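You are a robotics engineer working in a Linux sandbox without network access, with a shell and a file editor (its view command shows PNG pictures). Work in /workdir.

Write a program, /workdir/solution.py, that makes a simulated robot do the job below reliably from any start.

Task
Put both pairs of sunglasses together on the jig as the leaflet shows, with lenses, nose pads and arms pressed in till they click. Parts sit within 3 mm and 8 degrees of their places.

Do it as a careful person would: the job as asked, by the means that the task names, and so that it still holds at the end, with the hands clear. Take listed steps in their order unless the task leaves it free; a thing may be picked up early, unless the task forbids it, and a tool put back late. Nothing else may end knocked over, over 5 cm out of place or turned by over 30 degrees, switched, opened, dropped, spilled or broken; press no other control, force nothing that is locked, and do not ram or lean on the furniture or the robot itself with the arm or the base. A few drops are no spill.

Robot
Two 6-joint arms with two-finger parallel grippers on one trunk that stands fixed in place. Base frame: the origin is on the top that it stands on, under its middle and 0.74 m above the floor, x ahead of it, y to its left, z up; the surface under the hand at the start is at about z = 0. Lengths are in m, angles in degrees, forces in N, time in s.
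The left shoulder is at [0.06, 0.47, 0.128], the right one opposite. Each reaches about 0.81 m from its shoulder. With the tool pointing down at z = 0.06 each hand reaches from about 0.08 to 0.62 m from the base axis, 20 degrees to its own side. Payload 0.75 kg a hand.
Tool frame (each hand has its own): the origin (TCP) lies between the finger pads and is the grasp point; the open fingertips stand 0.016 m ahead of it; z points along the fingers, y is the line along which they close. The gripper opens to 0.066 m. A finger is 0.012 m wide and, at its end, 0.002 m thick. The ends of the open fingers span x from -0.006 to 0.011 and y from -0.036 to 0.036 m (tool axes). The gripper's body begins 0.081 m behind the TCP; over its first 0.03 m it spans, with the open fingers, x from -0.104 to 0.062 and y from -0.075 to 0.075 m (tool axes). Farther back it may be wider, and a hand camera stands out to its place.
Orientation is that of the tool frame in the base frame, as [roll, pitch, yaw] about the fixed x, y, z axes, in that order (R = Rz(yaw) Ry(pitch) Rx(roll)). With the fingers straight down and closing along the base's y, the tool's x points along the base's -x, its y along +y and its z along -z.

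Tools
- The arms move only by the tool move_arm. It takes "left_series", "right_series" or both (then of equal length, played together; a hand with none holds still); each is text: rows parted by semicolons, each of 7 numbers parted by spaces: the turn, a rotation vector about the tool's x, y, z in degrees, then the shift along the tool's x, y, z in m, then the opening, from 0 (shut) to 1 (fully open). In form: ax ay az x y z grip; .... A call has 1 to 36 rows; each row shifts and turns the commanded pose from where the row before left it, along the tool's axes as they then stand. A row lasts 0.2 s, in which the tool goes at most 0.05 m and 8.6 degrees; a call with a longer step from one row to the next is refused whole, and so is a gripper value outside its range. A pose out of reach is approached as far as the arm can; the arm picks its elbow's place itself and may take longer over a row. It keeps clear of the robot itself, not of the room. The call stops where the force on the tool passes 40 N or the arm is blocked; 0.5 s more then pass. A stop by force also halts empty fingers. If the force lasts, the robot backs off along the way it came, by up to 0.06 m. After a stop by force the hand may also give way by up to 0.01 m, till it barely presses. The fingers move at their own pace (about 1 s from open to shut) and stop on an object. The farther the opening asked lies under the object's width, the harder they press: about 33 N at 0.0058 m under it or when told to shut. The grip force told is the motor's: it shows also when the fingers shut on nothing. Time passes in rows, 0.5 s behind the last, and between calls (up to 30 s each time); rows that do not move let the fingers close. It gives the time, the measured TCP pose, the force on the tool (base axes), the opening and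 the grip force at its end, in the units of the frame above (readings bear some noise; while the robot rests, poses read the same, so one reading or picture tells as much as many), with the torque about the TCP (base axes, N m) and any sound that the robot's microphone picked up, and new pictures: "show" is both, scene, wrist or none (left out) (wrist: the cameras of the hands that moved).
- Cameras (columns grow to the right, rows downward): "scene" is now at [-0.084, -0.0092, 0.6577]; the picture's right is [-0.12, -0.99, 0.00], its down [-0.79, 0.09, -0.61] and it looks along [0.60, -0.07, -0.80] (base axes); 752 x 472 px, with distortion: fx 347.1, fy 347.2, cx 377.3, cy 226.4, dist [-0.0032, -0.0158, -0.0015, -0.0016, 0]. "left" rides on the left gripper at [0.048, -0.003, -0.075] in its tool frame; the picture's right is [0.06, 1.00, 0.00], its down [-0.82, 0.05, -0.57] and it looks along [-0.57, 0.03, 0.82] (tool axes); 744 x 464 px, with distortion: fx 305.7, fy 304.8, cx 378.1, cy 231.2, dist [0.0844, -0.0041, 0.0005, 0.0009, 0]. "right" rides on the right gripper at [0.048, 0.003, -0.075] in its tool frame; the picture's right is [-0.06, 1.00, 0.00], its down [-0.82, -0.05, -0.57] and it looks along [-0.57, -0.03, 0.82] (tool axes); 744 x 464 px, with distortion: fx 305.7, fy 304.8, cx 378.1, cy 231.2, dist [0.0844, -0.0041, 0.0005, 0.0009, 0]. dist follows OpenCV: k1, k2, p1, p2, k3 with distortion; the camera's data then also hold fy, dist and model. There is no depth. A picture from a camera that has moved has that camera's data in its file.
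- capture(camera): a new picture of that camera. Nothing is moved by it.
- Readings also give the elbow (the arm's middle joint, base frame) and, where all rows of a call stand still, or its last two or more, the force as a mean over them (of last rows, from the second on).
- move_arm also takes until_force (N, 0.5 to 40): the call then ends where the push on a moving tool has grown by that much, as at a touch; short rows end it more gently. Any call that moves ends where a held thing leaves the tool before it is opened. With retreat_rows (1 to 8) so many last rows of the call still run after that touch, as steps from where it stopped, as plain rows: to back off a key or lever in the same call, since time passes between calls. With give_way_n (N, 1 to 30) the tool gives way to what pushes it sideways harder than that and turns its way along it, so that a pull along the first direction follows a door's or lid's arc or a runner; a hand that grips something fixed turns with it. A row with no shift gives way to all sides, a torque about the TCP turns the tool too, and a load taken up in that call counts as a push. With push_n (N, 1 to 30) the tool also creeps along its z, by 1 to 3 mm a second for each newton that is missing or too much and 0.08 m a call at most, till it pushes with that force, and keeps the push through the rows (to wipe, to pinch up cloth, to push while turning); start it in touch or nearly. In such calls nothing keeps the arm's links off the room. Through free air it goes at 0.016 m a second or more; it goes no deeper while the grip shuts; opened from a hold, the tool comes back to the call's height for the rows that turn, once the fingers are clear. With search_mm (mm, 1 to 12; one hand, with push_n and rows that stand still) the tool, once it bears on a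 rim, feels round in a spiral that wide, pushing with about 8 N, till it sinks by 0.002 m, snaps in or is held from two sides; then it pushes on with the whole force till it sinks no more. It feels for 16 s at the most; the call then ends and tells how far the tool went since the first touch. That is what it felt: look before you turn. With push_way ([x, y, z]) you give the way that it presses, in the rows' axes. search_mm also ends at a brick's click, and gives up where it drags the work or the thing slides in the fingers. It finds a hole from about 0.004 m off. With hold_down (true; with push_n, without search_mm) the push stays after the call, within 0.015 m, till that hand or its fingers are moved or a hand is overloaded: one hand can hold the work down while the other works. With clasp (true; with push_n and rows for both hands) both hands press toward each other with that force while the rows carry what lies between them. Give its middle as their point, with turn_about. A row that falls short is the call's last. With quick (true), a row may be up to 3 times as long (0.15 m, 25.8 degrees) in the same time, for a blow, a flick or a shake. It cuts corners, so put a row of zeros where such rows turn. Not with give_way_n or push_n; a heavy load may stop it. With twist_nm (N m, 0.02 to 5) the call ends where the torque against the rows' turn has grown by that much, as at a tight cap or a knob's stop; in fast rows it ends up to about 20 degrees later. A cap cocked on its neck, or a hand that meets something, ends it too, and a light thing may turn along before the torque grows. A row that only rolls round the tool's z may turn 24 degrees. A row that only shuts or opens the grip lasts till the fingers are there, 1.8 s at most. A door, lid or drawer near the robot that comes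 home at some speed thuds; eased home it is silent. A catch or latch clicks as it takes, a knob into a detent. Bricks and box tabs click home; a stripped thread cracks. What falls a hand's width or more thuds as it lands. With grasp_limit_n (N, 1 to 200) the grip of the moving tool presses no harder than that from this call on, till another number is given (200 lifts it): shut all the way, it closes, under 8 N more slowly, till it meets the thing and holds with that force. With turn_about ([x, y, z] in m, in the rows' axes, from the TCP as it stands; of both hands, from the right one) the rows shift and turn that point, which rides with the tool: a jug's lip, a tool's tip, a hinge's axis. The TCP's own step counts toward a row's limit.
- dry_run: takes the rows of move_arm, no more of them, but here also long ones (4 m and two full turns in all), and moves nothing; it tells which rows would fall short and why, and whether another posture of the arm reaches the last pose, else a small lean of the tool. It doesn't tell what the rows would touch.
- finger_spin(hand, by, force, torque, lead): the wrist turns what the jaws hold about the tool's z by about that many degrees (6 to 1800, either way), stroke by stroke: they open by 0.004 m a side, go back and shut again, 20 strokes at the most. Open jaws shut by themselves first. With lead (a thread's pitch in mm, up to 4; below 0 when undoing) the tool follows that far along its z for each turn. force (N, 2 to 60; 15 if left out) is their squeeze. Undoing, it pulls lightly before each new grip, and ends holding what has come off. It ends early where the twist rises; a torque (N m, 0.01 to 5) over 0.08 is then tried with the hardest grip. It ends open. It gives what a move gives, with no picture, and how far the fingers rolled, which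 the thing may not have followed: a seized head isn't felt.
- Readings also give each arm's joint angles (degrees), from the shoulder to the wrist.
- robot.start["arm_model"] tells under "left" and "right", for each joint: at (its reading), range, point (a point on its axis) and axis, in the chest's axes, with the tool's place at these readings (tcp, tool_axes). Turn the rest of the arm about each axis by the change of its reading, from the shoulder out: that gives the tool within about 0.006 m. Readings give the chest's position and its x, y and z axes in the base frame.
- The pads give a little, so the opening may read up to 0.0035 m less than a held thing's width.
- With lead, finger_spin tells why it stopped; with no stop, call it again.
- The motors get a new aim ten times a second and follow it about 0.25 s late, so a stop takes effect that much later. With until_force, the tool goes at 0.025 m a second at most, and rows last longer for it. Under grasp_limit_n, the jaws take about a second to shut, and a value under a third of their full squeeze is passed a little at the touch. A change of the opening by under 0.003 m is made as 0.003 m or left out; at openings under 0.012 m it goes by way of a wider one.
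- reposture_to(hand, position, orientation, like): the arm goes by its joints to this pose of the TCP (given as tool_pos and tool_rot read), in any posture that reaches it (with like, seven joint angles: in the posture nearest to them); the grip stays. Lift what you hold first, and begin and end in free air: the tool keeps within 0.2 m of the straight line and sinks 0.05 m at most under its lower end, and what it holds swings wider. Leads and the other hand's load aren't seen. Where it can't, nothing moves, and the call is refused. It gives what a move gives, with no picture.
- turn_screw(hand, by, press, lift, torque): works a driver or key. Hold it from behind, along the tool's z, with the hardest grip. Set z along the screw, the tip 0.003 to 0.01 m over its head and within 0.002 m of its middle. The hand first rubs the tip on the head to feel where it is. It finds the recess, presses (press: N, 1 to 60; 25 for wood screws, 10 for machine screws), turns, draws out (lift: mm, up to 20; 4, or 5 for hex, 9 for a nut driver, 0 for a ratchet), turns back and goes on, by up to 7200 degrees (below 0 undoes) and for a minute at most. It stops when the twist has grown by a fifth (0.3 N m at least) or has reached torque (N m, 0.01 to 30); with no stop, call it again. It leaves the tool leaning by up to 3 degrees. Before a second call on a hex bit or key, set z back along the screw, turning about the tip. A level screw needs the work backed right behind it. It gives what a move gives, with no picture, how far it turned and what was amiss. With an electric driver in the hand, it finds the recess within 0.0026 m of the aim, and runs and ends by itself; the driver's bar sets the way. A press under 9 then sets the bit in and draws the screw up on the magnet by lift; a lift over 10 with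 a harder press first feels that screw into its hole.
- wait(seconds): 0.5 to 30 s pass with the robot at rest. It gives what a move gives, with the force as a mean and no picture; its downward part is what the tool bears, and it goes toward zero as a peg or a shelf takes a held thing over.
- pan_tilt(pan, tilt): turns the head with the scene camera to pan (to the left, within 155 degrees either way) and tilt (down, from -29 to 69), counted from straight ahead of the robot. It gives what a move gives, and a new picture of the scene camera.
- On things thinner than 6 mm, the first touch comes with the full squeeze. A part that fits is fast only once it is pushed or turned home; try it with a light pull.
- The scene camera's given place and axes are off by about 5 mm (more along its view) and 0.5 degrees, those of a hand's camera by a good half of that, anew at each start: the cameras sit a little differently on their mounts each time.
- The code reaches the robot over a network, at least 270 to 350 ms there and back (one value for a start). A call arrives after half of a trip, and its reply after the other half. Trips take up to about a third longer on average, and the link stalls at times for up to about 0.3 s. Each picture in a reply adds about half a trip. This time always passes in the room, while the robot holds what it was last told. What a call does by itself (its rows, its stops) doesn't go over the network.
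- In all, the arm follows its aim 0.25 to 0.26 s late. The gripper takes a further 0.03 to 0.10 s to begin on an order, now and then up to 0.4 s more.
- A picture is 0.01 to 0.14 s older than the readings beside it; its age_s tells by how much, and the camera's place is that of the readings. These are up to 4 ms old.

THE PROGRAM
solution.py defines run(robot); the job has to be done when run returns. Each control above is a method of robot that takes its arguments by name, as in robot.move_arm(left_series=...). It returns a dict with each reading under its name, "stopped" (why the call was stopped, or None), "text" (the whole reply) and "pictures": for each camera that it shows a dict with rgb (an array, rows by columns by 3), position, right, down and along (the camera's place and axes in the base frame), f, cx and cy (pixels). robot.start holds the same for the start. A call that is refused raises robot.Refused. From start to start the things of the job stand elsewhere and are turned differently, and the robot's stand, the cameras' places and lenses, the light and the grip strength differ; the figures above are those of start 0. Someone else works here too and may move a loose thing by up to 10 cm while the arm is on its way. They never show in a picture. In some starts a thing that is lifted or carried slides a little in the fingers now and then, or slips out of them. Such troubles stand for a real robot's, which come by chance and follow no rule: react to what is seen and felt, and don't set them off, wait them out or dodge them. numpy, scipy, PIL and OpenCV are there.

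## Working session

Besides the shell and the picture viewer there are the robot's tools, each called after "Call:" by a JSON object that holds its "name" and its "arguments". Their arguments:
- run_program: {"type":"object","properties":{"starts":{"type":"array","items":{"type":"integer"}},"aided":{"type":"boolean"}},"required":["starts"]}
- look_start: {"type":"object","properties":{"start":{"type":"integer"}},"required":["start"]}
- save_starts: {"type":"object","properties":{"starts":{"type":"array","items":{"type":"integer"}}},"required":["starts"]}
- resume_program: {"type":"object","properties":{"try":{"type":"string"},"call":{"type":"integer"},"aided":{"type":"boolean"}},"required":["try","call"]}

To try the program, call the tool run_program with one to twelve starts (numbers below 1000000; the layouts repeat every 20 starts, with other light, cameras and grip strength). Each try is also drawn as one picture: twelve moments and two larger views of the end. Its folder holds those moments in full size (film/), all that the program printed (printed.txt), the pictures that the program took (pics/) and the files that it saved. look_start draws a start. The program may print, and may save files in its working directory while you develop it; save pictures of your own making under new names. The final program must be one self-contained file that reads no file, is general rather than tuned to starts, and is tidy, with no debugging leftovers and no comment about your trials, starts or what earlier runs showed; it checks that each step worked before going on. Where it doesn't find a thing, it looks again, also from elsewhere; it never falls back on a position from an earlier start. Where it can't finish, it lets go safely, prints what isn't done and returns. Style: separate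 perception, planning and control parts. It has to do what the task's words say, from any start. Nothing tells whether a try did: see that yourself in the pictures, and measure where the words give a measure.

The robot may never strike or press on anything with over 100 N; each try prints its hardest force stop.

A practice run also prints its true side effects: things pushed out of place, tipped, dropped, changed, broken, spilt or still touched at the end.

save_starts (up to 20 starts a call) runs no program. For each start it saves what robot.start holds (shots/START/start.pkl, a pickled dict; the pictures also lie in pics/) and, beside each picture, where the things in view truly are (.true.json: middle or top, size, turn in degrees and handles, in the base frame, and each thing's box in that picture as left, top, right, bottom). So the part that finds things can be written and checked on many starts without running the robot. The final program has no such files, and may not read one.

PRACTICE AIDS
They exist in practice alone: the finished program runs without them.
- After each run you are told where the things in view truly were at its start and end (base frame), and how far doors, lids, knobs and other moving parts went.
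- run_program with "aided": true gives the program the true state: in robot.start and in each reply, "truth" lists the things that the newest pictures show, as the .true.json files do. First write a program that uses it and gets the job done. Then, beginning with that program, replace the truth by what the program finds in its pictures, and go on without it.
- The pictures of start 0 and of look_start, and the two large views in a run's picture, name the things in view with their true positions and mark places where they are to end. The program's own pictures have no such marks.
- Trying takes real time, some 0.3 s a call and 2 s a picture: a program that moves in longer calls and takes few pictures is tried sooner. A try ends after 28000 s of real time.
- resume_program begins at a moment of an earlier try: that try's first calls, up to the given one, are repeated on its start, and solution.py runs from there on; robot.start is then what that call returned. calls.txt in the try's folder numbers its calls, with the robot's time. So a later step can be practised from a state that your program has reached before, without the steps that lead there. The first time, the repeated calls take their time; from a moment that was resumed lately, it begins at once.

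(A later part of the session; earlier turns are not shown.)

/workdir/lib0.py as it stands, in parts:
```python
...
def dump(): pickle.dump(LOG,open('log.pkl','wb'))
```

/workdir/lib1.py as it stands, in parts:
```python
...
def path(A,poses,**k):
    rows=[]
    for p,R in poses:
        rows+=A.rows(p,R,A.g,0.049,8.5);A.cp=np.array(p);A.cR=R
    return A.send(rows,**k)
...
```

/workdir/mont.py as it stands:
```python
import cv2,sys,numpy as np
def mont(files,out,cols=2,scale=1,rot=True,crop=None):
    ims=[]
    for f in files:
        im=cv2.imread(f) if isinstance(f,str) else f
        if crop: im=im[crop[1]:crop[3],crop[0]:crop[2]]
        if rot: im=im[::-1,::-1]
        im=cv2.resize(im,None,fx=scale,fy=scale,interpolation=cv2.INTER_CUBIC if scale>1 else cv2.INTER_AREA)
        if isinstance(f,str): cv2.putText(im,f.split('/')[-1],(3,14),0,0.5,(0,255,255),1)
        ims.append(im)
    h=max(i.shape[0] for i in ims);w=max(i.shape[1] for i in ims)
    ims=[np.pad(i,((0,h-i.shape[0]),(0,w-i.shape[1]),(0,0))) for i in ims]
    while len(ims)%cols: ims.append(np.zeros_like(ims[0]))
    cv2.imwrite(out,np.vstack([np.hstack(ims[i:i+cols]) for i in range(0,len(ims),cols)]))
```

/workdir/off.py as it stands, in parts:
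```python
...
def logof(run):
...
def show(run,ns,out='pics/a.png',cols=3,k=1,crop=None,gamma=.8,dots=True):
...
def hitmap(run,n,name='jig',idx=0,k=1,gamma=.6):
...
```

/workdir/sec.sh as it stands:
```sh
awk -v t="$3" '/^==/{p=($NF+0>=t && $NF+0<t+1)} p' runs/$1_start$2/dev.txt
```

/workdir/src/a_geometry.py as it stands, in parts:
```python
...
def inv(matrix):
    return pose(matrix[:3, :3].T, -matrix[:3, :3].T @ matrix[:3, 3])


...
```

```bash
cd /workdir; sh sec.sh 051 141 108 | grep -v "settle" | sed -n 8,40p | cut -c1-150; for s in 141:1131 152:1016 155:974; do sh sec.sh 051 ${s%:*} ${s#*:} | head -14 | cut -c1-130; done
```

```text
   slide [ 0.46 -0.26  0.5 ] [0.28 0.22 0.06]
   slide [ 0.8  -0.24  0.7 ] [0.4  0.28 0.08]
   14 board  0.86 155 [-1.19 -0.05 -0.24 -0.03  0.04 -0.05]
   14 part   0.95  75 [-0.02  0.05 -0.05  0.03  0.03 -0.03]
   grip 44.2 [ 0.02  0.02 -0.16 -0.19  0.3   0.53] [ 0.06 -0.13  0.01 -0.08  0.   -0.1 ]
   slide [ 0.91 -0.9  -1.  ] [ 0.03  0.09 -0.08]
   15 held   0.95  59 [-0.04 -0.03  0.1  -0.24 -0.69 -0.  ]
   slide [ 1.22  0.46 -1.02] [-0.19  0.06  0.2 ]
   -> held 150.6
   16 held   0.97  60 [ 0.08  0.1  -0.01 -0.17 -0.15  0.  ]
   16 jig    0.84 273 [ 0.84  1.79 -0.83  0.2  -0.31  0.03]
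   16 front  0.92 189 [ 0.02  0.04  0.09  0.02  0.01 -0.06]
   slide [ 1.36  0.22 -0.68] [-0.04 -0.09 -0.02]
   SLID 0.8547298202097476 53 0.9677419354838709 60 [ -1.12  -0.04  -0.85   3.21 -23.89   0.5 ]
   17 held   0.97  60 [-0. -0.  0.  0. -0.  0.]
   17 jig    0.85 342 [-1.52 -0.04  0.62 -0.26  0.01 -0.14]
tortoiseshell lens: the lens has swung in the fingers
   slide [-1.05 -0.02  0.81] [ 0.09 -0.1   0.22]
   turn 20 75.0
   18 held   0.97  60 [ 0.01 -0.04  0.23  0.58 -1.39  0.  ]
   18 jig    0.83 295 [ 0.22  3.74 -3.48  0.3  -0.62  0.55]
   18 front  0.93 196 [ 0.06  0.05  0.09  0.05  0.05 -0.13]
   slide [ 0.13 -0.44  0.12] [-0.08  0.12 -0.43]
   19 held   0.90  56 [ 0.05  0.02  0.11  0.09 -0.57 -0.  ]
   19 jig    0.84 303 [-0.94 -0.13  0.11  0.44 -0.13  0.01]
   19 front  0.93 224 [ 0.01 -0.02  0.01  0.1  -0.   -0.07]
   slide [ 0.24 -0.64  0.27] [ 0.22  0.35 -0.1 ]
   20 jig    0.77 223 [-0.27 -0.62  0.33  0.13 -0.17 -0.02]
   20 front  0.91 183 [-0.02  0.    0.01  0.06 -0.01 -0.14]
   miss [-1.08 -1.33] 0.60
   21 jig    0.77 218 [ 0.31  0.15  0.02 -0.02 -0.21  0.05]
   21 front  0.91 169 [-0.03  0.01 -0.03  0.06  0.05 -0.22]
   miss [0.14 0.57] 0.98
== tortoiseshell front [0. 0. 0.] 1131.9
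  186 jig    0.64 421 [10.67  1.87 -0.41 -0.52 -1.15  1.01]
  187 jig    0.63 171 [-0.5  -0.92  0.68  0.42  2.28 -0.24]
  187 seat   0.73 284 [-2.24  1.22  0.86 -0.05 -0.4   1.36]
   seat 3.3
  188 jig    0.56 255 [-0.59 -2.45  4.61 -0.58  3.75 -0.01]
  188 seat   0.54 241 [-4.02  3.76 -1.01 -0.1  -0.22  0.56]
   seat 5.7
reseat
   -> laid 1902.9
  189 jig    0.55 252 [ 0.05 -0.04  0.28  0.23  0.56  0.04]
  189 jig    0.55 252 [ 0.05 -0.04  0.28  0.23  0.56  0.04]
  189 placed 0.74 294 [-1.49  4.21 -5.18 -0.45 -6.63  1.32]
   -> loose 1905.6
== tortoiseshell front [0. 0. 0.] 1016.7
  227 jig    0.66 520 [ 1.39  1.07  0.59 -0.65 -0.21 -0.27]
  228 jig    0.60 228 [ 0.6  -1.   -1.09  0.85  1.09  0.38]
  228 seat   0.76 337 [-1.11  1.56  0.82 -0.03 -0.17 -0.35]
   seat 2.0
  229 jig    0.52 258 [-2.95 -1.66  2.95  0.1   3.18 -0.17]
  229 seat   0.61 304 [-2.65  2.91 -0.19  0.09 -0.28 -0.19]
   seat 4.0
reseat
   -> laid 2146.8
  230 jig    0.50 251 [-0.33  0.06  0.92 -0.25  0.95 -0.07]
  230 jig    0.50 251 [-0.33  0.06  0.92 -0.25  0.95 -0.07]
tortoiseshell front: the jig is not where it was
   slide [-2.84  0.46 -0.39] [-0.4   0.2   0.33]
== tortoiseshell front [0. 0. 0.] 974.6
  188 jig    0.69 518 [-0.71  1.27 -1.03  0.79  1.19  0.2 ]
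  189 jig    0.66 224 [-0.07 -0.49 -0.29  0.25  1.61 -0.17]
  189 seat   0.76 321 [-1.62  0.54  0.79 -0.06 -0.44  0.6 ]
   seat 2.0
  190 jig    0.55 222 [-0.55 -0.04  7.8  -2.65  1.73  0.04]
  190 seat   0.58 244 [-2.84 -0.76  0.02  0.11 -0.23 -0.36]
   seat 3.1
reseat
   -> laid 1753.1
  191 jig    0.56 230 [-0.87  0.09  0.01 -0.22 -0.03 -0.57]
  191 placed 0.74 311 [-0.89 -0.26 -3.54  2.27 -2.81  1.01]
   -> mounted 1755.6
```

```bash
cd /workdir; python -c "
from off import *
ims=[hitmap('051_start141',187),hitmap('051_start141',188),hitmap('051_start141',187,'seat'),hitmap('051_start155',190)]
mont(ims,'pics/a.png',2,1,False)
show('051_start141',[16,17],'pics/b.png',2,2,crop=(200,170,550,400),dots=False)"
```

```text
(no output)
```

View /workdir/pics/a.png

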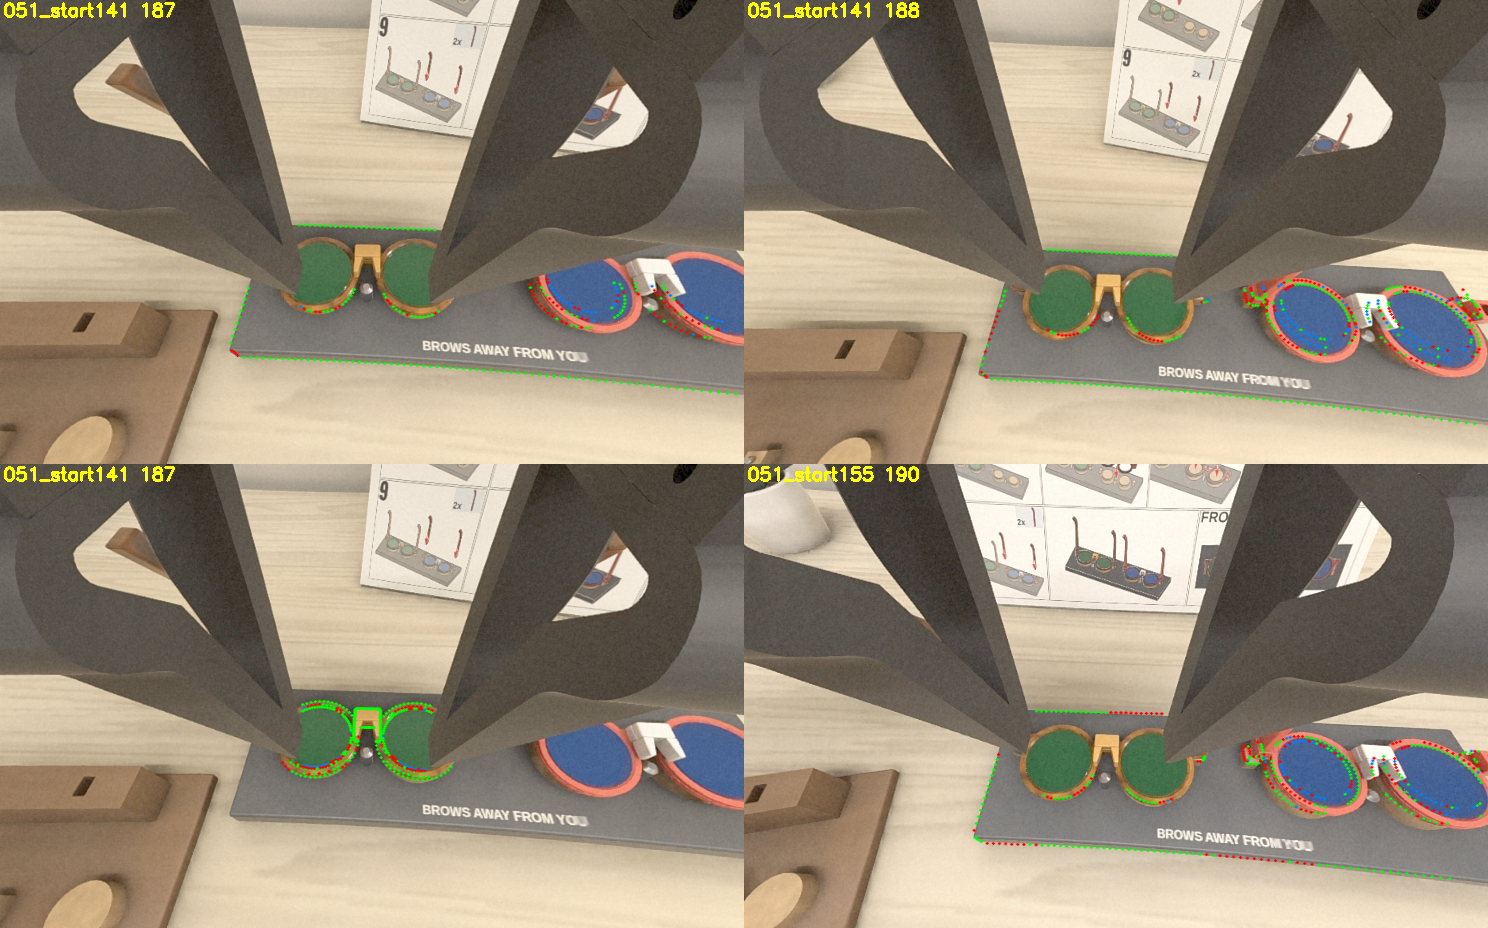

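View /workdir/pics/b.png

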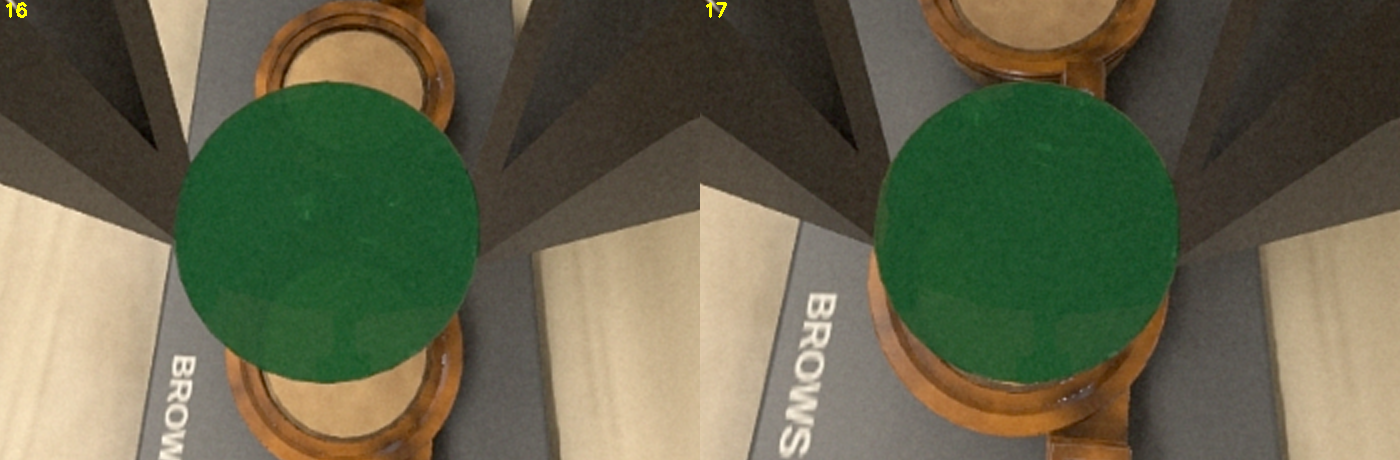

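```bash
cd /workdir; python -c "
from off import *
L=logof('051_start141');e=[e for e in L if e['name']=='seat'][3]
for t in e['truth']: print(t)" | cut -c1-330 | head -4
cat > t11.py <<'E'
from off import *
exec(open('/workdir/src/d_control.py').read());exec(open('/workdir/src/e_planning.py').read())
D=[]
for run in sorted(os.path.basename(d) for d in glob.glob('runs/05[01]*')):
    L=logof(run);T=open(f'runs/{run}/dev.txt').read()
    for i,e in enumerate(L):
        if e['name']!='seat' or not e['file']: continue
        j=[x for x in L[:i] if x['name'] in('jig','bare') and x['n']==e['n']][-1]
        side=1 if (inv(j['pose'])@e['guess'])[1,3]>0 else -1
        nm='tortoiseshell' if side>0 else 'coral'
        f=[t for t in e['truth'] if t['name']==nm+' sunglasses front']
        D.append(dict(run=run,n=e['n'],file=e['file'],cam=e['cam'],blinds=e['blinds'],glasses=e['shape'].__dict__,bare=j['shape'].__dict__,jig=j['pose'],side=side,truth=f[0] if f else None,all=e['truth']))
pickle.dump(D,open('seat.pkl','wb'));print(len(D))
E
python t11.py
```

```text
{'name': 'tortoiseshell sunglasses front', 'centre': [0.35, 0.135, 0.036], 'size': [0.141, 0.055, 0.011], 'yaw': -89.0, 'tilt': 0, 'foot_top_z': [0.03, 0.041]}
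{'name': 'coral sunglasses front', 'centre': [0.206, -0.249, 0.026], 'size': [0.141, 0.055, 0.011], 'yaw': -102.0, 'tilt': 0, 'foot_top_z': [0.02, 0.031]}
{'name': 'green lens', 'centre': [0.349, 0.168, 0.034], 'size': [0.046, 0.046, 0.003], 'yaw': 79.0, 'tilt': 0, 'foot_top_z': [0.033, 0.036]}
{'name': 'green lens', 'centre': [0.35, 0.101, 0.034], 'size': [0.046, 0.046, 0.003], 'yaw': 90.0, 'tilt': 0, 'foot_top_z': [0.033, 0.036]}
140
```

```bash
cd /workdir && ls && wc -l src/* && cat mk.sh && cat ed.py
```

```text
ba.py
ba_board.py
ba_jig.py
board.pkl
board2.pkl
body.py
bun.py
clear.py
col.py
e50.py
e51.py
e52.py
e53.py
ed.py
fing.pkl
fing.py
fing2.py
fr.py
fric.pkl
geo.py
hyst.npy
jig.pkl
kin.py
lay.pkl
lib0.py
lib1.py
mk.sh
mock.py
mont.py
off.py
par.pkl
par2.pkl
pics
plot.py
rep.py
restfit.py
runs
seat.pkl
sec.sh
shots
solution.py
src
src_v1
src_v2
src_v3
src_v4
src_v5
src_v6
src_v7
src_v8
src_v9
st.py
start0
t.py
t10.py
t11.py
t2.py
t3.py
t4.py
t5.py
t6.py
t7.py
t8.py
t9.py
tab.py
tr.py
tr2.py
tr3.py
w.py
w1.py
zoom.py
    95 src/a_geometry.py
   291 src/b_shapes.py
   225 src/c_perception.py
   288 src/d_control.py
    12 src/dev.py
    40 src/devrun.py
   245 src/e_planning.py
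    24 src/exp.py
   726 src/f_job.py
  1946 total
cd /workdir/src && cat a_geometry.py b_shapes.py c_perception.py d_control.py e_planning.py f_job.py devrun.py ${1:-/dev/null} > ../solution.py
def sub(f,a,b):
    f='/workdir/src/'+f if '/' not in f else f
    s=open(f).read();assert s.count(a)==1,(f,a,s.count(a));open(f,'w').write(s.replace(a,b))
def between(f,a,b,new):
    f='/workdir/src/'+f
    s=open(f).read();i=s.index(a);j=s.index(b,i+1) if b else len(s);open(f,'w').write(s[:i]+new+s[j:])
```

```bash
cd /workdir && cat src/a_geometry.py src/b_shapes.py
```

```text
"""Puts two pairs of sunglasses together on the jig, in the leaflet's order.

Lengths are in mm and angles in degrees, except in the calls to the robot. A pose is a 4 x 4 matrix.
The parts of this file: geometry, shapes, perception, control, planning, the job.
"""
import contextlib
import dataclasses
import itertools
import re

import cv2
import numpy as np
from scipy.spatial import ConvexHull
from scipy.spatial.transform import Rotation

# ======================================================================================================
# Geometry
# ======================================================================================================

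UP = np.array([0.0, 0.0, 1.0])


def pose(axes=np.eye(3), place=(0, 0, 0)):
    matrix = np.eye(4)
    matrix[:3, :3], matrix[:3, 3] = axes, place
    return matrix


def shift(x=0.0, y=0.0, z=0.0):
    return pose(place=(x, y, z))


def turn(x=0.0, y=0.0, z=0.0):
    """The turn by a rotation vector."""
    return pose(Rotation.from_rotvec([x, y, z], degrees=True).as_matrix())


def step(six):
    """The pose that six numbers stand for: a shift, then a rotation vector."""
    return shift(*six[:3]) @ turn(*six[3:])


def six(matrix):
    return np.r_[matrix[:3, 3], Rotation.from_matrix(matrix[:3, :3]).as_rotvec(degrees=True)]


def inv(matrix):
    return pose(matrix[:3, :3].T, -matrix[:3, :3].T @ matrix[:3, 3])


def apply(matrix, points):
    return np.asarray(points, float) @ matrix[:3, :3].T + matrix[:3, 3]


def unit(vectors):
    return vectors / np.maximum(np.linalg.norm(vectors, axis=-1, keepdims=True), 1e-12)


def gap(start, end):
    """The shift and the turn, in the outer frame's axes, that lead from one pose to another."""
    return six(pose(end[:3, :3] @ start[:3, :3].T, end[:3, 3] - start[:3, 3]))


def moved(start, by):
    """A pose shifted, and turned about its own origin, in the outer frame's axes."""
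    return pose(turn(*by[3:])[:3, :3] @ start[:3, :3], start[:3, 3] + by[:3])


def distance(one, other):
    return np.linalg.norm(one[:3, 3] - other[:3, 3])


def heading(matrix):
    return np.degrees(np.arctan2(matrix[1, 0], matrix[0, 0]))


def tilt(matrix):
    return np.degrees(np.arccos(np.clip(matrix[2, 2], -1, 1)))


def fingers_down(yaw=0.0, pitch=0.0):
    """The tool pointing down, its camera facing along yaw; pitch leans the fingertips that way."""
    return turn(z=yaw) @ turn(y=180 - pitch)


def backed(tool, way):
    """The tool drawn back along its fingers."""
    return tool @ shift(z=-way)


def facing(tool):
    """The yaw of a tool that points down."""
    return np.degrees(np.arctan2(-tool[0, 1], tool[1, 1]))


# ======================================================================================================
# Shapes: what the things look like. In each frame x points away from the robot, y left and z up.
# ======================================================================================================

HOLLOW = -1.0
COLOURS = {                 # the hue and how far it may differ, the least and the most saturation
    "tortoiseshell": (28, 18, 0.5, 1.0), "green": (130, 45, 0.15, 1.0), "orange": (32, 15, 0.62, 1.0),
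    "coral": (5, 18, 0.4, 1.0), "blue": (220, 35, 0.15, 1.0), "white": (0, 180, 0.0, 0.33)}


class Shape:
    """Points on a thing's edges, and the upright prisms that can hide them."""

    def __init__(self):
        self.points, self.along, self.side_a, self.side_b, self.rounding = (np.zeros((0, 3)) for _ in range(5))
        self.prisms = []

    def edge(self, *values):
        """Adds points, the edge's direction, the normals of its two faces and its radius (below 0: a hollow edge)."""
        for name, value in zip(("points", "along", "side_a", "side_b", "rounding"), values):
            setattr(self, name, np.vstack([getattr(self, name), np.broadcast_to(value, values[0].shape)]))

    def line(self, start, end, side_a, side_b, spacing=2.0, rounding=0.0):
        start, end = np.array(start, float), np.array(end, float)
        count = max(3, int(np.linalg.norm(end - start) / spacing))
        share = (np.arange(count)[:, None] + 1.0) / (count + 1)
        self.edge(start + share * (end - start), unit(end - start), side_a, side_b, rounding)

    def circle(self, x, y, z, radius, facing=1, outer=1, rounding=0.0, count=56):
        out = spokes(count)
        self.edge([x, y, z] + radius * out, np.cross(UP, out), outer * out, facing * UP, rounding)

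    def outline(self, corners, z, facing=1, outer=1, spacing=2.0, rounding=0.0):
        """Level edges between corners that run counterclockwise."""
        for start, end in zip(corners[:-1], corners[1:]):
            out = np.cross(unit(np.r_[np.subtract(end, start), 0]), UP)
            self.line((*start, z), (*end, z), outer * out, facing * UP, spacing, rounding)

    def box(self, x, y, half_x, half_y, low, high, spacing=2.0, rounding=0.0, stands=True):
        corners = rectangle(x, y, half_x, half_y)
        self.outline(corners, high, spacing=spacing, rounding=rounding)
        self.outline(corners, low, 1 if stands else -1, spacing=spacing, rounding=HOLLOW if stands else rounding)
        for cx, cy in corners[:4]:
            self.line((cx, cy, low), (cx, cy, high), [np.sign(cx - x), 0, 0], [0, np.sign(cy - y), 0], spacing, rounding)
        self.block(x, y, half_x, half_y, low, high)

    def block(self, x, y, half_x, half_y, low, high):
        self.prisms.append(("block", np.array([x, y, low]), high - low, half_x, half_y))

    def ring(self, x, y, inner, outer, low, high):
        self.prisms.append(("ring", np.array([x, y, low]), high - low, inner, outer))

    def add(self, other, place=(0, 0, 0), below=np.inf):
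        """Adds another shape, with its edges up to some height."""
        low = other.points[:, 2] < below
        self.edge(other.points[low] + place, other.along[low], other.side_a[low], other.side_b[low], other.rounding[low])
        return self.behind(other, place)

    def behind(self, other, place):
        """Lets another shape hide this one."""
        self.prisms += [(kind, foot + place, *size) for kind, foot, *size in other.prisms]
        return self

    def contour(self, eye):
        """Where the edges seem to lie from this place, which on a rounded one depends on the line of sight."""
        sight, both = unit(eye - self.points), self.side_a + self.side_b
        grazing = unit(np.cross(self.along, sight))
        grazing *= np.sign((grazing * both).sum(1))[:, None]
        in_full_view = np.minimum((sight * self.side_a).sum(1), (sight * self.side_b).sum(1)) > 0
        return self.points + np.maximum(self.rounding, 0) * (np.where(in_full_view[:, None], unit(both), grazing) - both)

    def seen_from(self, eye):
        """Which edge points show clearly from this place."""
        sight = unit(eye - self.points)
        a, b = (sight * self.side_a).sum(1), (sight * self.side_b).sum(1)
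        less, more = np.minimum(a, b), np.maximum(a, b)
        seen = np.where(self.rounding[:, 0] < 0, less > 0.15, (more > 0.01) & ((less <= 0.01) | (less > 0.3)))
        rise = np.where(np.abs(sight[:, 2]) < 1e-3, 1e-3, sight[:, 2])
        for kind, foot, height, u, v in self.prisms:
            levels = foot[2] + np.linspace(0.1, height - 0.1, int(np.clip(height / 1.5, 3, 12)))
            reach = (levels[:, None] - self.points[:, 2]) / rise
            x = self.points[:, 0] + reach * sight[:, 0] - foot[0]
            y = self.points[:, 1] + reach * sight[:, 1] - foot[1]
            if kind == "ring":
                inside = (x * x + y * y < (v - 0.2) ** 2) & (np.hypot(x, y) > u + 0.2)
            else:
                inside = (np.abs(x) < u - 0.2) & (np.abs(y) < v - 0.2)
            seen &= ~(inside & (reach > 0.3)).any(0)
        return seen

    def tops(self):
        """Points that show the thing's colour from above."""
        return np.vstack([foot + height * UP + (kind == "ring") * (u + v) / 2 * spokes(12)
                          for kind, foot, height, u, v in self.prisms])

    def hulls(self):
        """Corner points of convex bodies that together cover the thing."""
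        round_about, bodies = spokes(24), []
        for kind, foot, height, u, v in self.prisms:
            if kind == "block":
                bases = [np.c_[rectangle(0, 0, u, v), np.zeros(5)]]
            elif u < 0:
                bases = [v * round_about]
            else:
                bases = [np.vstack([r * round_about[[k - 2, k - 1, k]] for r in (u, v)]) for k in range(0, 24, 2)]
            bodies += [foot + np.vstack([base, base + height * UP]) for base in bases]
        return bodies

    def surface(self):
        """Points all over the thing."""
        points = [self.points[::2]]
        for kind, foot, height, u, v in self.prisms:
            grid = itertools.product(*(np.linspace(-half, half, int(abs(half) / 2) + 2) for half in (u, v)), [0])
            points.append(foot + height * UP + (v * spokes(24) if kind == "ring" else list(grid)))
        return np.vstack(points)


def spokes(count):
    """Level directions all round."""
    angle = (np.arange(count) + 0.5) * 2 * np.pi / count
    return np.c_[np.cos(angle), np.sin(angle), 0 * angle]


def rectangle(x, y, half_x, half_y):
    return [(x + i * half_x, y + j * half_y) for i, j in ((-1, -1), (1, -1), (1, 1), (-1, 1), (-1, -1))]


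RIM_Y, RIM_RADIUS, RIM_HEIGHT, LEDGE = 33.5, 27.52, 5.4, 2.5
SOCKET_X, SOCKET_Y, SOCKET_TOP = 13.05, 65.55, 10.55
PEG_X, BRIDGE_TOP = 11.0, 4.9
LENS_RADIUS, LENS_HEIGHT = 22.87, 3.0
PAD_HALF_WIDTH, PAD_HEIGHT = 8.55, 9.7
ARM_HALF_WIDTH, TENON = 2.5, 7.0
FRONT_ENDS = [(RIM_RADIUS, 0, 0), (-RIM_RADIUS, 0, 0), (0, RIM_Y + RIM_RADIUS, 0), (0, -RIM_Y - RIM_RADIUS, 0)]
NEST_Y, NEST_Z, RACK_TOP = 85.0, 30.0, 43.5


def socket_shape():
    """The origin is where the tip of an arm's tenon is to be."""
    shape = Shape()
    shape.box(0, 0, 6.3, 4.82, TENON - SOCKET_TOP, TENON, 1.3, 0.27, stands=False)
    shape.outline(rectangle(0, 0, 3.56, 2.06), TENON + 0.01, outer=-1, spacing=1.1)
    return shape


def front_shape():
    """The origin lies between the rims' middles, at their underside."""
    shape = Shape()
    for side in (-1, 1):
        y = side * RIM_Y
        shape.circle(0, y, RIM_HEIGHT, RIM_RADIUS, rounding=0.25)
        shape.circle(0, y, 0, RIM_RADIUS, facing=-1, rounding=0.6)
        shape.circle(0, y, RIM_HEIGHT, 24.37, outer=-1)
        shape.circle(0, y, LEDGE + 0.1, 20.92, outer=-1)
        shape.ring(0, y, 24.37, RIM_RADIUS, 0, RIM_HEIGHT)
        shape.ring(0, y, 20.92, RIM_RADIUS, 0, LEDGE + 0.1)
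        shape.add(socket_shape(), (SOCKET_X, side * SOCKET_Y, SOCKET_TOP - TENON))
        shape.block(SOCKET_X, side * 61, 6.25, 3, 0, RIM_HEIGHT)
    shape.outline([(15.7, -8), (15.7, 8)], BRIDGE_TOP, spacing=1.5, rounding=0.25)
    shape.outline([(6.6, 6), (6.6, -6)], BRIDGE_TOP, spacing=1.5, rounding=0.25)
    shape.block(PEG_X, 0, 4.5, 12, 0, BRIDGE_TOP)
    return shape


def lens_shape():
    """The origin is the middle of the underside."""
    shape = Shape()
    shape.circle(0, 0, LENS_HEIGHT, LENS_RADIUS, rounding=1.08, count=80)
    shape.circle(0, 0, 0, LENS_RADIUS, facing=-1, rounding=1.08, count=80)
    shape.ring(0, 0, -1, LENS_RADIUS - 0.3, 0, LENS_HEIGHT)
    return shape


def pad_shape():
    """The origin is the middle of the body's underside; the legs point toward the robot."""
    shape, w, top, toward = Shape(), PAD_HALF_WIDTH, PAD_HEIGHT, [-1, 0, 0]
    shape.outline([(-15.9, -w), (4.7, -w), (4.7, w), (-15.9, w)], top, spacing=0.9, rounding=0.4)
    shape.line((-4.7, -2.8, 0), (-4.7, 2.8, 0), toward, -UP, 0.9, 0.4)
    shape.block(0, 0, 4.6, w - 0.1, 0.3, top - 0.4)
    for side in (-1, 1):
        shape.line((-4.7, side * 2.9, top), (-15.9, side * 5.7, top - 0.2), [-0.24, -0.97 * side, 0], UP, 0.9, 0.4)
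        shape.line((-15.9, side * 5.7, 1.1), (-15.9, side * w, 1.1), toward, -UP, 0.7, 0.4)
        for y, out in ((5.7, -1), (w, 1)):
            shape.line((-15.9, side * y, 1.1), (-15.9, side * y, top), toward, [0, side * out, 0], 1.6, 0.4)
        shape.block(-10.2, side * 7.1, 5.6, 1.35, 1.5, top - 0.6)
    return shape


def arm_shape():
    """The origin is the tip of the tenon; the hook leans toward the robot."""
    shape, flat = Shape(), np.array([1, 0, 1])
    near = np.array([(-4.6, 2.65, TENON), (-3.3, 2.35, 95), (-10.8, 2.33, 115), (-27.5, 2.33, 138.4)])
    far = np.array([(4.6, 2.65, TENON), (3.3, 2.35, 95), (-3.2, 2.33, 115), (-18.5, 2.33, 139)])
    for corners, facing in ((near, -1), (far, 1)):
        for low, high in zip(corners[:-1], corners[1:]):
            out = facing * unit(np.cross([0, 1, 0], (high - low) * flat))
            for side in (-1, 1):
                shape.line(low * [1, side, 1], high * [1, side, 1], out, [0, side, 0], 2.2, 0.2)
        shape.line(corners[0] * [1, -0.8, 1], corners[0] * [1, 0.8, 1], [facing, 0, 0], -UP, 0.25, 0.2)
        shape.line(corners[-1] * [1, -1, 1], corners[-1], out, UP, 0.5, 0.2)
    for notch in near[1:3]:
        shape.line(notch * [1, -0.7, 1], notch * [1, 0.7, 1], [-1, 0, 0], [-1, 0, 0], 0.2, HOLLOW)
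    for side in (-1, 1):
        shape.line(near[-1] * [1, side, 1], far[-1] * [1, side, 1], UP, [0, side, 0], 1.3, 0.2)
        shape.line((-3.3, side * 1.8, 0.8), (-3.3, side * 1.8, 5.2), [-1, 0, 0], [0, side, 0], 0.7)
    shape.line((-3.3, -1.4, 0.8), (-3.3, 1.4, 0.8), [-1, 0, 0], -UP, 0.25)
    shape.block(0, 0, 3.3, ARM_HALF_WIDTH, TENON + 0.5, 95)
    shape.block(0, 0, 3.2, 1.7, 1.0, TENON + 0.5)
    return shape


def board_shape():
    """The origin is on the table under the board's middle."""
    shape = Shape()
    shape.box(0, 0, 85, 85, 0, 9.7, 4.1, 2.1)
    shape.box(65.2, 0, 12, 59.9, 9.7, RACK_TOP, 3.3, 0.3)
    for side in (-1, 1):
        shape.block(-55, side * RIM_Y, 16, 18, 9.7, 20)
        shape.ring(8.1, side * 50, -1, 13, 9.7, 21.6)
    shape.block(13.1, 0, 5, 7, 9.7, 19.9)
    return shape


def jig_shape():
    """The origin is on the table under the jig's middle."""
    shape = Shape()
    shape.box(0, 0, 50, 170, 0, 18.2, 4.3, 2.5)
    for nest in (-NEST_Y, NEST_Y):
        for side in (-1, 1):
            y = nest + side * RIM_Y
            shape.circle(0, y, NEST_Z, 24.5)
            shape.circle(0, y, NEST_Z + 1.8, 19.9)
            shape.circle(0, y, 18.2, 24.5, rounding=HOLLOW)
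            shape.ring(0, y, -1, 24.5, 18.2, NEST_Z)
            shape.ring(0, y, -1, 19.9, NEST_Z, NEST_Z + 1.8)
            shape.box(SOCKET_X, nest + side * SOCKET_Y, 5.75, 4.5, 18.2, NEST_Z - 0.1, rounding=0.2)
        shape.ring(-10, nest, -1, 4.5, 18.2, 35)
    return shape


TIP_Z = 15.5          # the fingertips, ahead of the TCP
TIP_X = 4.0           # the middle of their ends
TIPS = np.array([TIP_X, 0, TIP_Z])
PINCH = TIPS - [0, 0, 3]
TIP_FAR, TIP_NEAR = np.array([-1.0, -0.2, 15.1]), np.array([8.95, 0.1, 15.95])
FAR_EDGE, NEAR_EDGE = np.array([-0.366, 0.102, -1.0]), np.array([0.196, 0.454, -1.0])


def tips_at(x, y, z, yaw=0.0, pitch=0.0):
    """The tool's pose with its fingertips at this place."""
    return shift(x, y, z) @ fingers_down(yaw, pitch) @ shift(*-TIPS)


def finger_outlines(opening):
    """Each finger's outline as its own camera sees it, in the tool frame, from the far root to the near one."""
    bend = TIP_NEAR + 36 * NEAR_EDGE
    line = np.array([TIP_FAR + 62 * FAR_EDGE, TIP_FAR, TIP_NEAR, bend, bend + [0, 90, 0]]) + [0, opening / 2, 0]
    return line, line * [1, -1, 1]


def fingers_shape(opening):
    shape = Shape()
    for root, far, near, bend, _ in finger_outlines(opening):
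        for start, end, spacing in ((far, far + 0.6 * (root - far), 2.5), (far, near, 1), (near, bend, 2.5)):
            shape.line(start, end, [0.6, 0, -0.8], [-0.6, 0, 0.8], spacing)
    return shape


def finger_bodies(opening):
    """Convex bodies that together cover the fingers in their camera's picture."""
    return [body for root, far, near, bend, beyond in finger_outlines(opening)
            for body in (np.array([root, far, near, bend]), np.array([root, bend, beyond, root + beyond - bend]))]


def finger_boxes(opening):
    """Boxes that cover the fingers, as rows of lowest and highest x, y and z in the tool frame."""
    boxes = []
    for up in range(6, 97, 6):
        far, near = TIP_FAR + up * FAR_EDGE, TIP_NEAR + up * NEAR_EDGE
        for side in (-1, 1):
            ys = sorted(side * (opening / 2 + np.array([0, min(near[1] + 2, 21)])))
            boxes.append((max(far[0], -24), min(near[0], 24), *ys, TIP_Z - up, TIP_Z - up + 6))
    return np.array(boxes, float)


def hand_boxes(opening):
    """Boxes that cover the whole hand."""
    return np.vstack([(-25, 25, -75, 75, -125, -81), (-104, -55, -25, 25, -140, -96), (-60, -25, -20, 20, -140, -110),
                      (25, 62, -13, 13, -88, -60), (-30, 30, -30, 30, -220, -110), finger_boxes(opening)])
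```

```bash
cd /workdir && cat src/c_perception.py
```

```text
# ======================================================================================================
# Perception: poses of known shapes from single pictures
# ======================================================================================================

class Picture:
    """A picture with its lens, the camera's pose and what is known to stand in its way."""

    def __init__(self, data):
        self.rgb = np.asarray(data["rgb"])
        self.smooth = cv2.GaussianBlur(self.rgb.astype(np.float32), (0, 0), 0.7)
        self.focal = np.array([data["f"], data.get("fy", data["f"])], float)
        self.centre = np.array([data["cx"], data["cy"]], float)
        self.dist = np.array(data.get("dist", np.zeros(5)), float)
        axes = Rotation.from_matrix(np.array([data["right"], data["down"], data["along"]], float).T)
        self.pose = pose(axes.as_matrix(), 1000 * np.array(data["position"], float))
        self.size = np.array(self.rgb.shape[1::-1])
        self.blinds = []
        self.directions = edge_directions(self.smooth)

    def pixels(self, points):
        """Where points of the camera's frame show."""
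        depth = np.maximum(points[..., 2], 1.0)
        x, y = np.clip(points[..., 0] / depth, -2, 2), np.clip(points[..., 1] / depth, -2, 2)
        k1, k2, p1, p2, k3 = self.dist
        r = x * x + y * y
        scale = 1 + r * (k1 + r * (k2 + r * k3))
        return self.centre + self.focal * np.stack([x * scale + 2 * p1 * x * y + p2 * (r + 2 * x * x),
                                                    y * scale + p1 * (r + 2 * y * y) + 2 * p2 * x * y], -1)

    def blind(self, corners):
        """Leaves out what lies in line with a convex body, given by its corners in the camera's frame."""
        self.blinds.append(ConvexHull(corners[:, :2] / np.maximum(corners[:, 2:], 5.0)).equations)

    def clear(self, points, margin=4.0):
        """Which points of the camera's frame show in the picture, away from its border and its blinds."""
        pixels = self.pixels(points)
        clear = (points[..., 2] > 15) & ((pixels > margin + 2) & (pixels < self.size - margin - 3)).all(-1)
        flat = points[..., :2] / np.maximum(points[..., 2:], 1.0)
        for sides in self.blinds:
            clear &= (flat @ sides[:, :2].T + sides[:, 2]).max(-1) > margin / self.focal[0]
        return clear

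    def colours(self, pixels):
        pixels = pixels.astype(np.float32)
        return cv2.remap(self.smooth, pixels[..., 0], pixels[..., 1], cv2.INTER_CUBIC, None, cv2.BORDER_REPLICATE)

    def shows(self, colour, points):
        """Whether these points of the base frame have this colour, on the whole."""
        points = apply(inv(self.pose), points)
        pixels = self.pixels(points[self.clear(points, 0)])
        if not len(pixels):
            return False
        mean = np.median(self.colours(pixels[None]), axis=1, keepdims=True)
        hue, saturation, _ = cv2.cvtColor(mean, cv2.COLOR_RGB2HSV)[0, 0]
        wanted, within, least, most = COLOURS[colour]
        return abs((hue - wanted + 180) % 360 - 180) <= within and least <= saturation <= most

    def from_above(self, xs, ys, z):
        """The picture laid on a level grid, and which of its cells it shows."""
        points = apply(inv(self.pose), np.stack([*np.meshgrid(xs, ys), np.full((len(ys), len(xs)), z)], -1))
        return self.colours(self.pixels(points)), self.clear(points)


def edge_directions(colours, blur=1.3):
    """The edges' directions as complex numbers of twice their angle, near 1 in size on a clear edge."""
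    soft = cv2.GaussianBlur(colours, (0, 0), blur)
    slope = (cv2.Sobel(soft, -1, 1, 0) + 1j * cv2.Sobel(soft, -1, 0, 1)) / 8
    slope = np.take_along_axis(slope, np.abs(slope).argmax(2)[..., None], 2)[..., 0]
    return slope * slope / (np.abs(slope) ** 2 + 4)


def edge_pixels(picture, points, along, in_camera):
    """Where edge points show, and the edges' normals there."""
    pixels = picture.pixels(apply(in_camera, points))
    run = unit(picture.pixels(apply(in_camera, points + 0.1 * along)) - pixels)
    return pixels, np.stack([run[..., 1], -run[..., 0]], -1)


def visible(picture, shape, in_camera):
    eye = inv(in_camera)[:3, 3]
    seen = shape.seen_from(eye) & picture.clear(apply(in_camera, shape.points))
    return shape.contour(eye)[seen], shape.along[seen]


def nearest_edges(picture, pixels, normals, reach):
    """How far along its normal the likeliest edge lies from each pixel, and how much that counts (0 to 1)."""
    steps = np.arange(-reach - 1, reach + 1.01, 0.25)
    line = pixels[:, None] + steps[None, :, None] * normals[:, None]
    aside = normals[:, None, ::-1] * [-1, 1]
    profile = sum(picture.colours(line + k * aside) for k in (-1, 0, 1)) / 3
    slope, steps = np.linalg.norm(profile[:, 4:] - profile[:, :-4], axis=2), steps[2:-2]
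    peak = (slope[:, 1:-1] >= slope[:, :-2]) & (slope[:, 1:-1] > slope[:, 2:])
    merit = slope[:, 1:-1] * peak * np.exp(-0.5 * (steps[1:-1] / (0.8 * reach)) ** 2)
    best, rows = merit.argmax(1) + 1, np.arange(len(pixels))
    before, top, after = slope[rows, best - 1], slope[rows, best], slope[rows, best + 1]
    offset = steps[best] + 0.125 * (before - after) / np.minimum(before - 2 * top + after, -1e-6)
    weight = np.where((merit.max(1) > 0) & (top > 3), np.minimum(top / 15, 1), 0)
    return np.where(weight > 0, offset, 0), weight


class Fit:
    """A shape's pose in the base frame, with the share and the number of its edge points that were found."""

    def __init__(self, where, share=0.0, count=0):
        self.pose, self.share, self.count = step(six(where)), share, count      # made rigid, or rounding errors grow


def refine(picture, shape, guess, spread, reaches=(6, 4, 3, 2, 2)):
    """Lays the shape's edges on the picture's. The guess is good to spread: six numbers in its own axes."""
    start = in_camera = inv(picture.pose) @ guess
    trust = (0.5 / np.array(spread, float)) ** 2
    for reach in reaches:
        points, along = visible(picture, shape, in_camera)
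        if len(points) < 8:
            return Fit(guess)
        pixels, normals = edge_pixels(picture, points, along, in_camera)
        offset, weight = nearest_edges(picture, pixels, normals, reach)
        found = pixels + offset[:, None] * normals
        for _ in range(4):
            seen = apply(in_camera, points)
            miss = ((picture.pixels(seen) - found) * normals).sum(1)
            pull = np.c_[normals, -(normals * seen[:, :2]).sum(1) / seen[:, 2]] * picture.focal[0] / seen[:, 2:]
            pull = pull @ in_camera[:3, :3]
            slope = np.c_[pull, np.radians(np.cross(points, pull))]
            counts = weight ** 2 / (1 + (miss / (reach / 5)) ** 2)
            change = np.linalg.solve(slope.T @ (slope * counts[:, None]) + np.diag(trust),
                                     slope.T @ (counts * miss) + trust * six(inv(start) @ in_camera))
            in_camera = in_camera @ step(-change)
    hits = (np.abs(miss) < 0.9) & (weight > 0)
    return Fit(picture.pose @ in_camera, np.average(hits, weights=np.maximum(seen[:, 2], 100) ** -2), int(hits.sum()))


def search(picture, shape, guess, changes, sweep, keep=4):
    """The few best poses among changes of the guess, each also swept across the picture by so many pixels."""
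    in_camera = inv(picture.pose) @ guess
    points, along = visible(picture, shape, in_camera)
    if len(points) < 8:
        return [guess]
    points, along = points[::1 + len(points) // 300], along[::1 + len(points) // 300]
    slopes = np.pad(picture.directions, sweep + 1)
    offsets = np.arange(-sweep, sweep + 1, 2)
    results = []
    for change in changes:
        pixels, normals = edge_pixels(picture, points, along, in_camera @ change)
        columns, rows = (np.clip(np.round(pixels), 0, picture.size - 1).astype(int) + sweep + 1).T
        wanted = (normals[:, 0] - 1j * normals[:, 1]) ** 2
        score = (slopes[rows + offsets[:, None, None], columns + offsets[None, :, None]] @ wanted).real
        row, column = np.unravel_index(score.argmax(), score.shape)
        middle = apply(in_camera @ change, points).mean(0)
        across = np.array([offsets[column], offsets[row]]) * middle[2] / picture.focal
        results.append((score.max(), picture.pose @ shift(*across) @ in_camera @ change))
    return [where for _, where in sorted(results, key=lambda result: -result[0])[:keep]]


def best_of(fits):
    return max(fits, key=lambda fit: fit.count * fit.share)


def locate(picture, shape, guess, doubt, lean=3.0):
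    """The pose of a thing that lies within about doubt mm of the guess, and leans as it does within so many degrees."""
    eye = inv(guess) @ picture.pose
    rolls, depths = np.linspace(-1, 1, 5) * min(doubt / 3, 5), np.linspace(-1, 1, 7) * min(doubt, 12)
    changes = [eye @ shift(z=depth) @ turn(z=roll) @ inv(eye) for depth in depths for roll in rolls]
    spread = [doubt] * 3 + [min(doubt / 4, lean)] * 2 + [min(doubt / 4, 3)]
    fits = [refine(picture, shape, start, spread, (8, 6, 4, 3, 2, 2))
            for start in search(picture, shape, guess, changes, 2 * int(1.5 * doubt + 2), 6)]
    fits.append(refine(picture, shape, guess, spread))
    fits = [Fit(guess)] + [fit for fit in fits if distance(fit.pose, guess) < 2 * doubt + 8]
    return max(fits, key=lambda fit: fit.count * fit.share * (1 - 0.02 * distance(fit.pose, guess) / doubt))


def lying(picture, shape, guess):
    """The pose of a thing that lies level as in the guess, but may have been pushed aside."""
    changes = [shift(x, y) @ turn(z=yaw) for x, y, yaw in itertools.product(range(-12, 13, 3), repeat=3)]
    return best_of([refine(picture, shape, start, [4, 4, 0.15, 0.15, 0.15, 4])
                    for start in [guess] + search(picture, shape, guess, changes, 2)])


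def in_fingers(picture, shape, tool, held, spread):
    """A held part's fit near where it was gripped, and the best one if it has slid down or swung since."""
    pinch = apply(inv(held), PINCH)
    shape, gripped = Shape().add(shape, -pinch), tool @ held @ shift(*pinch)
    axis, down = held[1, :3], -gripped[2, :3]
    changes = [shift(*way * down) @ turn(*swing * axis) for way in range(-2, 11) for swing in range(-24, 25, 2)]
    loose = np.add(spread, np.r_[0.3 + np.abs(down), np.abs(axis)])
    fits = (refine(picture, shape, gripped, spread),
            best_of([refine(picture, shape, start, loose) for start in search(picture, shape, gripped, changes, 2)]))
    return [Fit(fit.pose @ shift(*-pinch), fit.share, fit.count) for fit in fits]


def scan(picture, shape, middle, reach, yaws, keep=6, cell=2.0):
    """The likeliest poses of a thing that lies level, with its origin within reach (x, y) of the middle."""
    tops = (shape.side_b[:, 2] > 0.99) & (shape.rounding[:, 0] >= 0) & shape.seen_from(1e4 * UP)
    points, normals = shape.points[tops], shape.side_a[tops]
    half = int(np.hypot(*points[:, :2].T).max() / cell) + 2
    xs, ys = (middle[k] + cell * np.arange(-(n := int(reach[k] / cell) + half), n + 1) for k in (0, 1))
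    scores = np.zeros((len(yaws), len(ys), len(xs)), np.float32)
    for level in np.unique(np.round(points[:, 2] / 5)):
        chosen = np.round(points[:, 2] / 5) == level
        colours, shown = picture.from_above(xs, ys, middle[2] + points[chosen, 2].mean())
        directions = edge_directions(colours) * shown
        for score, yaw in zip(scores, yaws):
            columns, rows = np.round(apply(turn(z=yaw), points[chosen])[:, :2].T / cell).astype(int) + half
            wanted = np.zeros((2 * half + 1,) * 2, np.complex64)
            wanted[rows, columns] = (apply(turn(z=yaw), normals[chosen]) @ [1, 1j, 0]) ** 2
            score += sum(cv2.filter2D(np.float32(part(directions)), -1, np.float32(part(wanted)))
                         for part in (np.real, np.imag))
    scores, poses = scores[:, half:-half, half:-half], []
    for _ in range(keep):
        k, row, column = np.unravel_index(scores.argmax(), scores.shape)
        poses.append(shift(xs[column + half], ys[row + half], middle[2]) @ turn(z=yaws[k]))
        scores[max(k - 2, 0):k + 3, max(row - 6, 0):row + 7, max(column - 6, 0):column + 7] = -np.inf
    return poses


def camera_mount(picture, tool, opening):
    """The hand camera's pose in the tool frame, from where the fingers show, and how well they fit."""
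    shape = fingers_shape(opening)
    changes = [shift(*(depth * (inv(tool) @ picture.pose)[:3, 2])) for depth in range(-15, 16, 3)]
    fits = [refine(picture, shape, start, [9, 9, 9, 0.3, 0.3, 0.3])
            for start in search(picture, shape, tool, changes, 36)]
    best = max(fits, key=lambda fit: fit.count)
    return inv(best.pose) @ picture.pose, best.share
```

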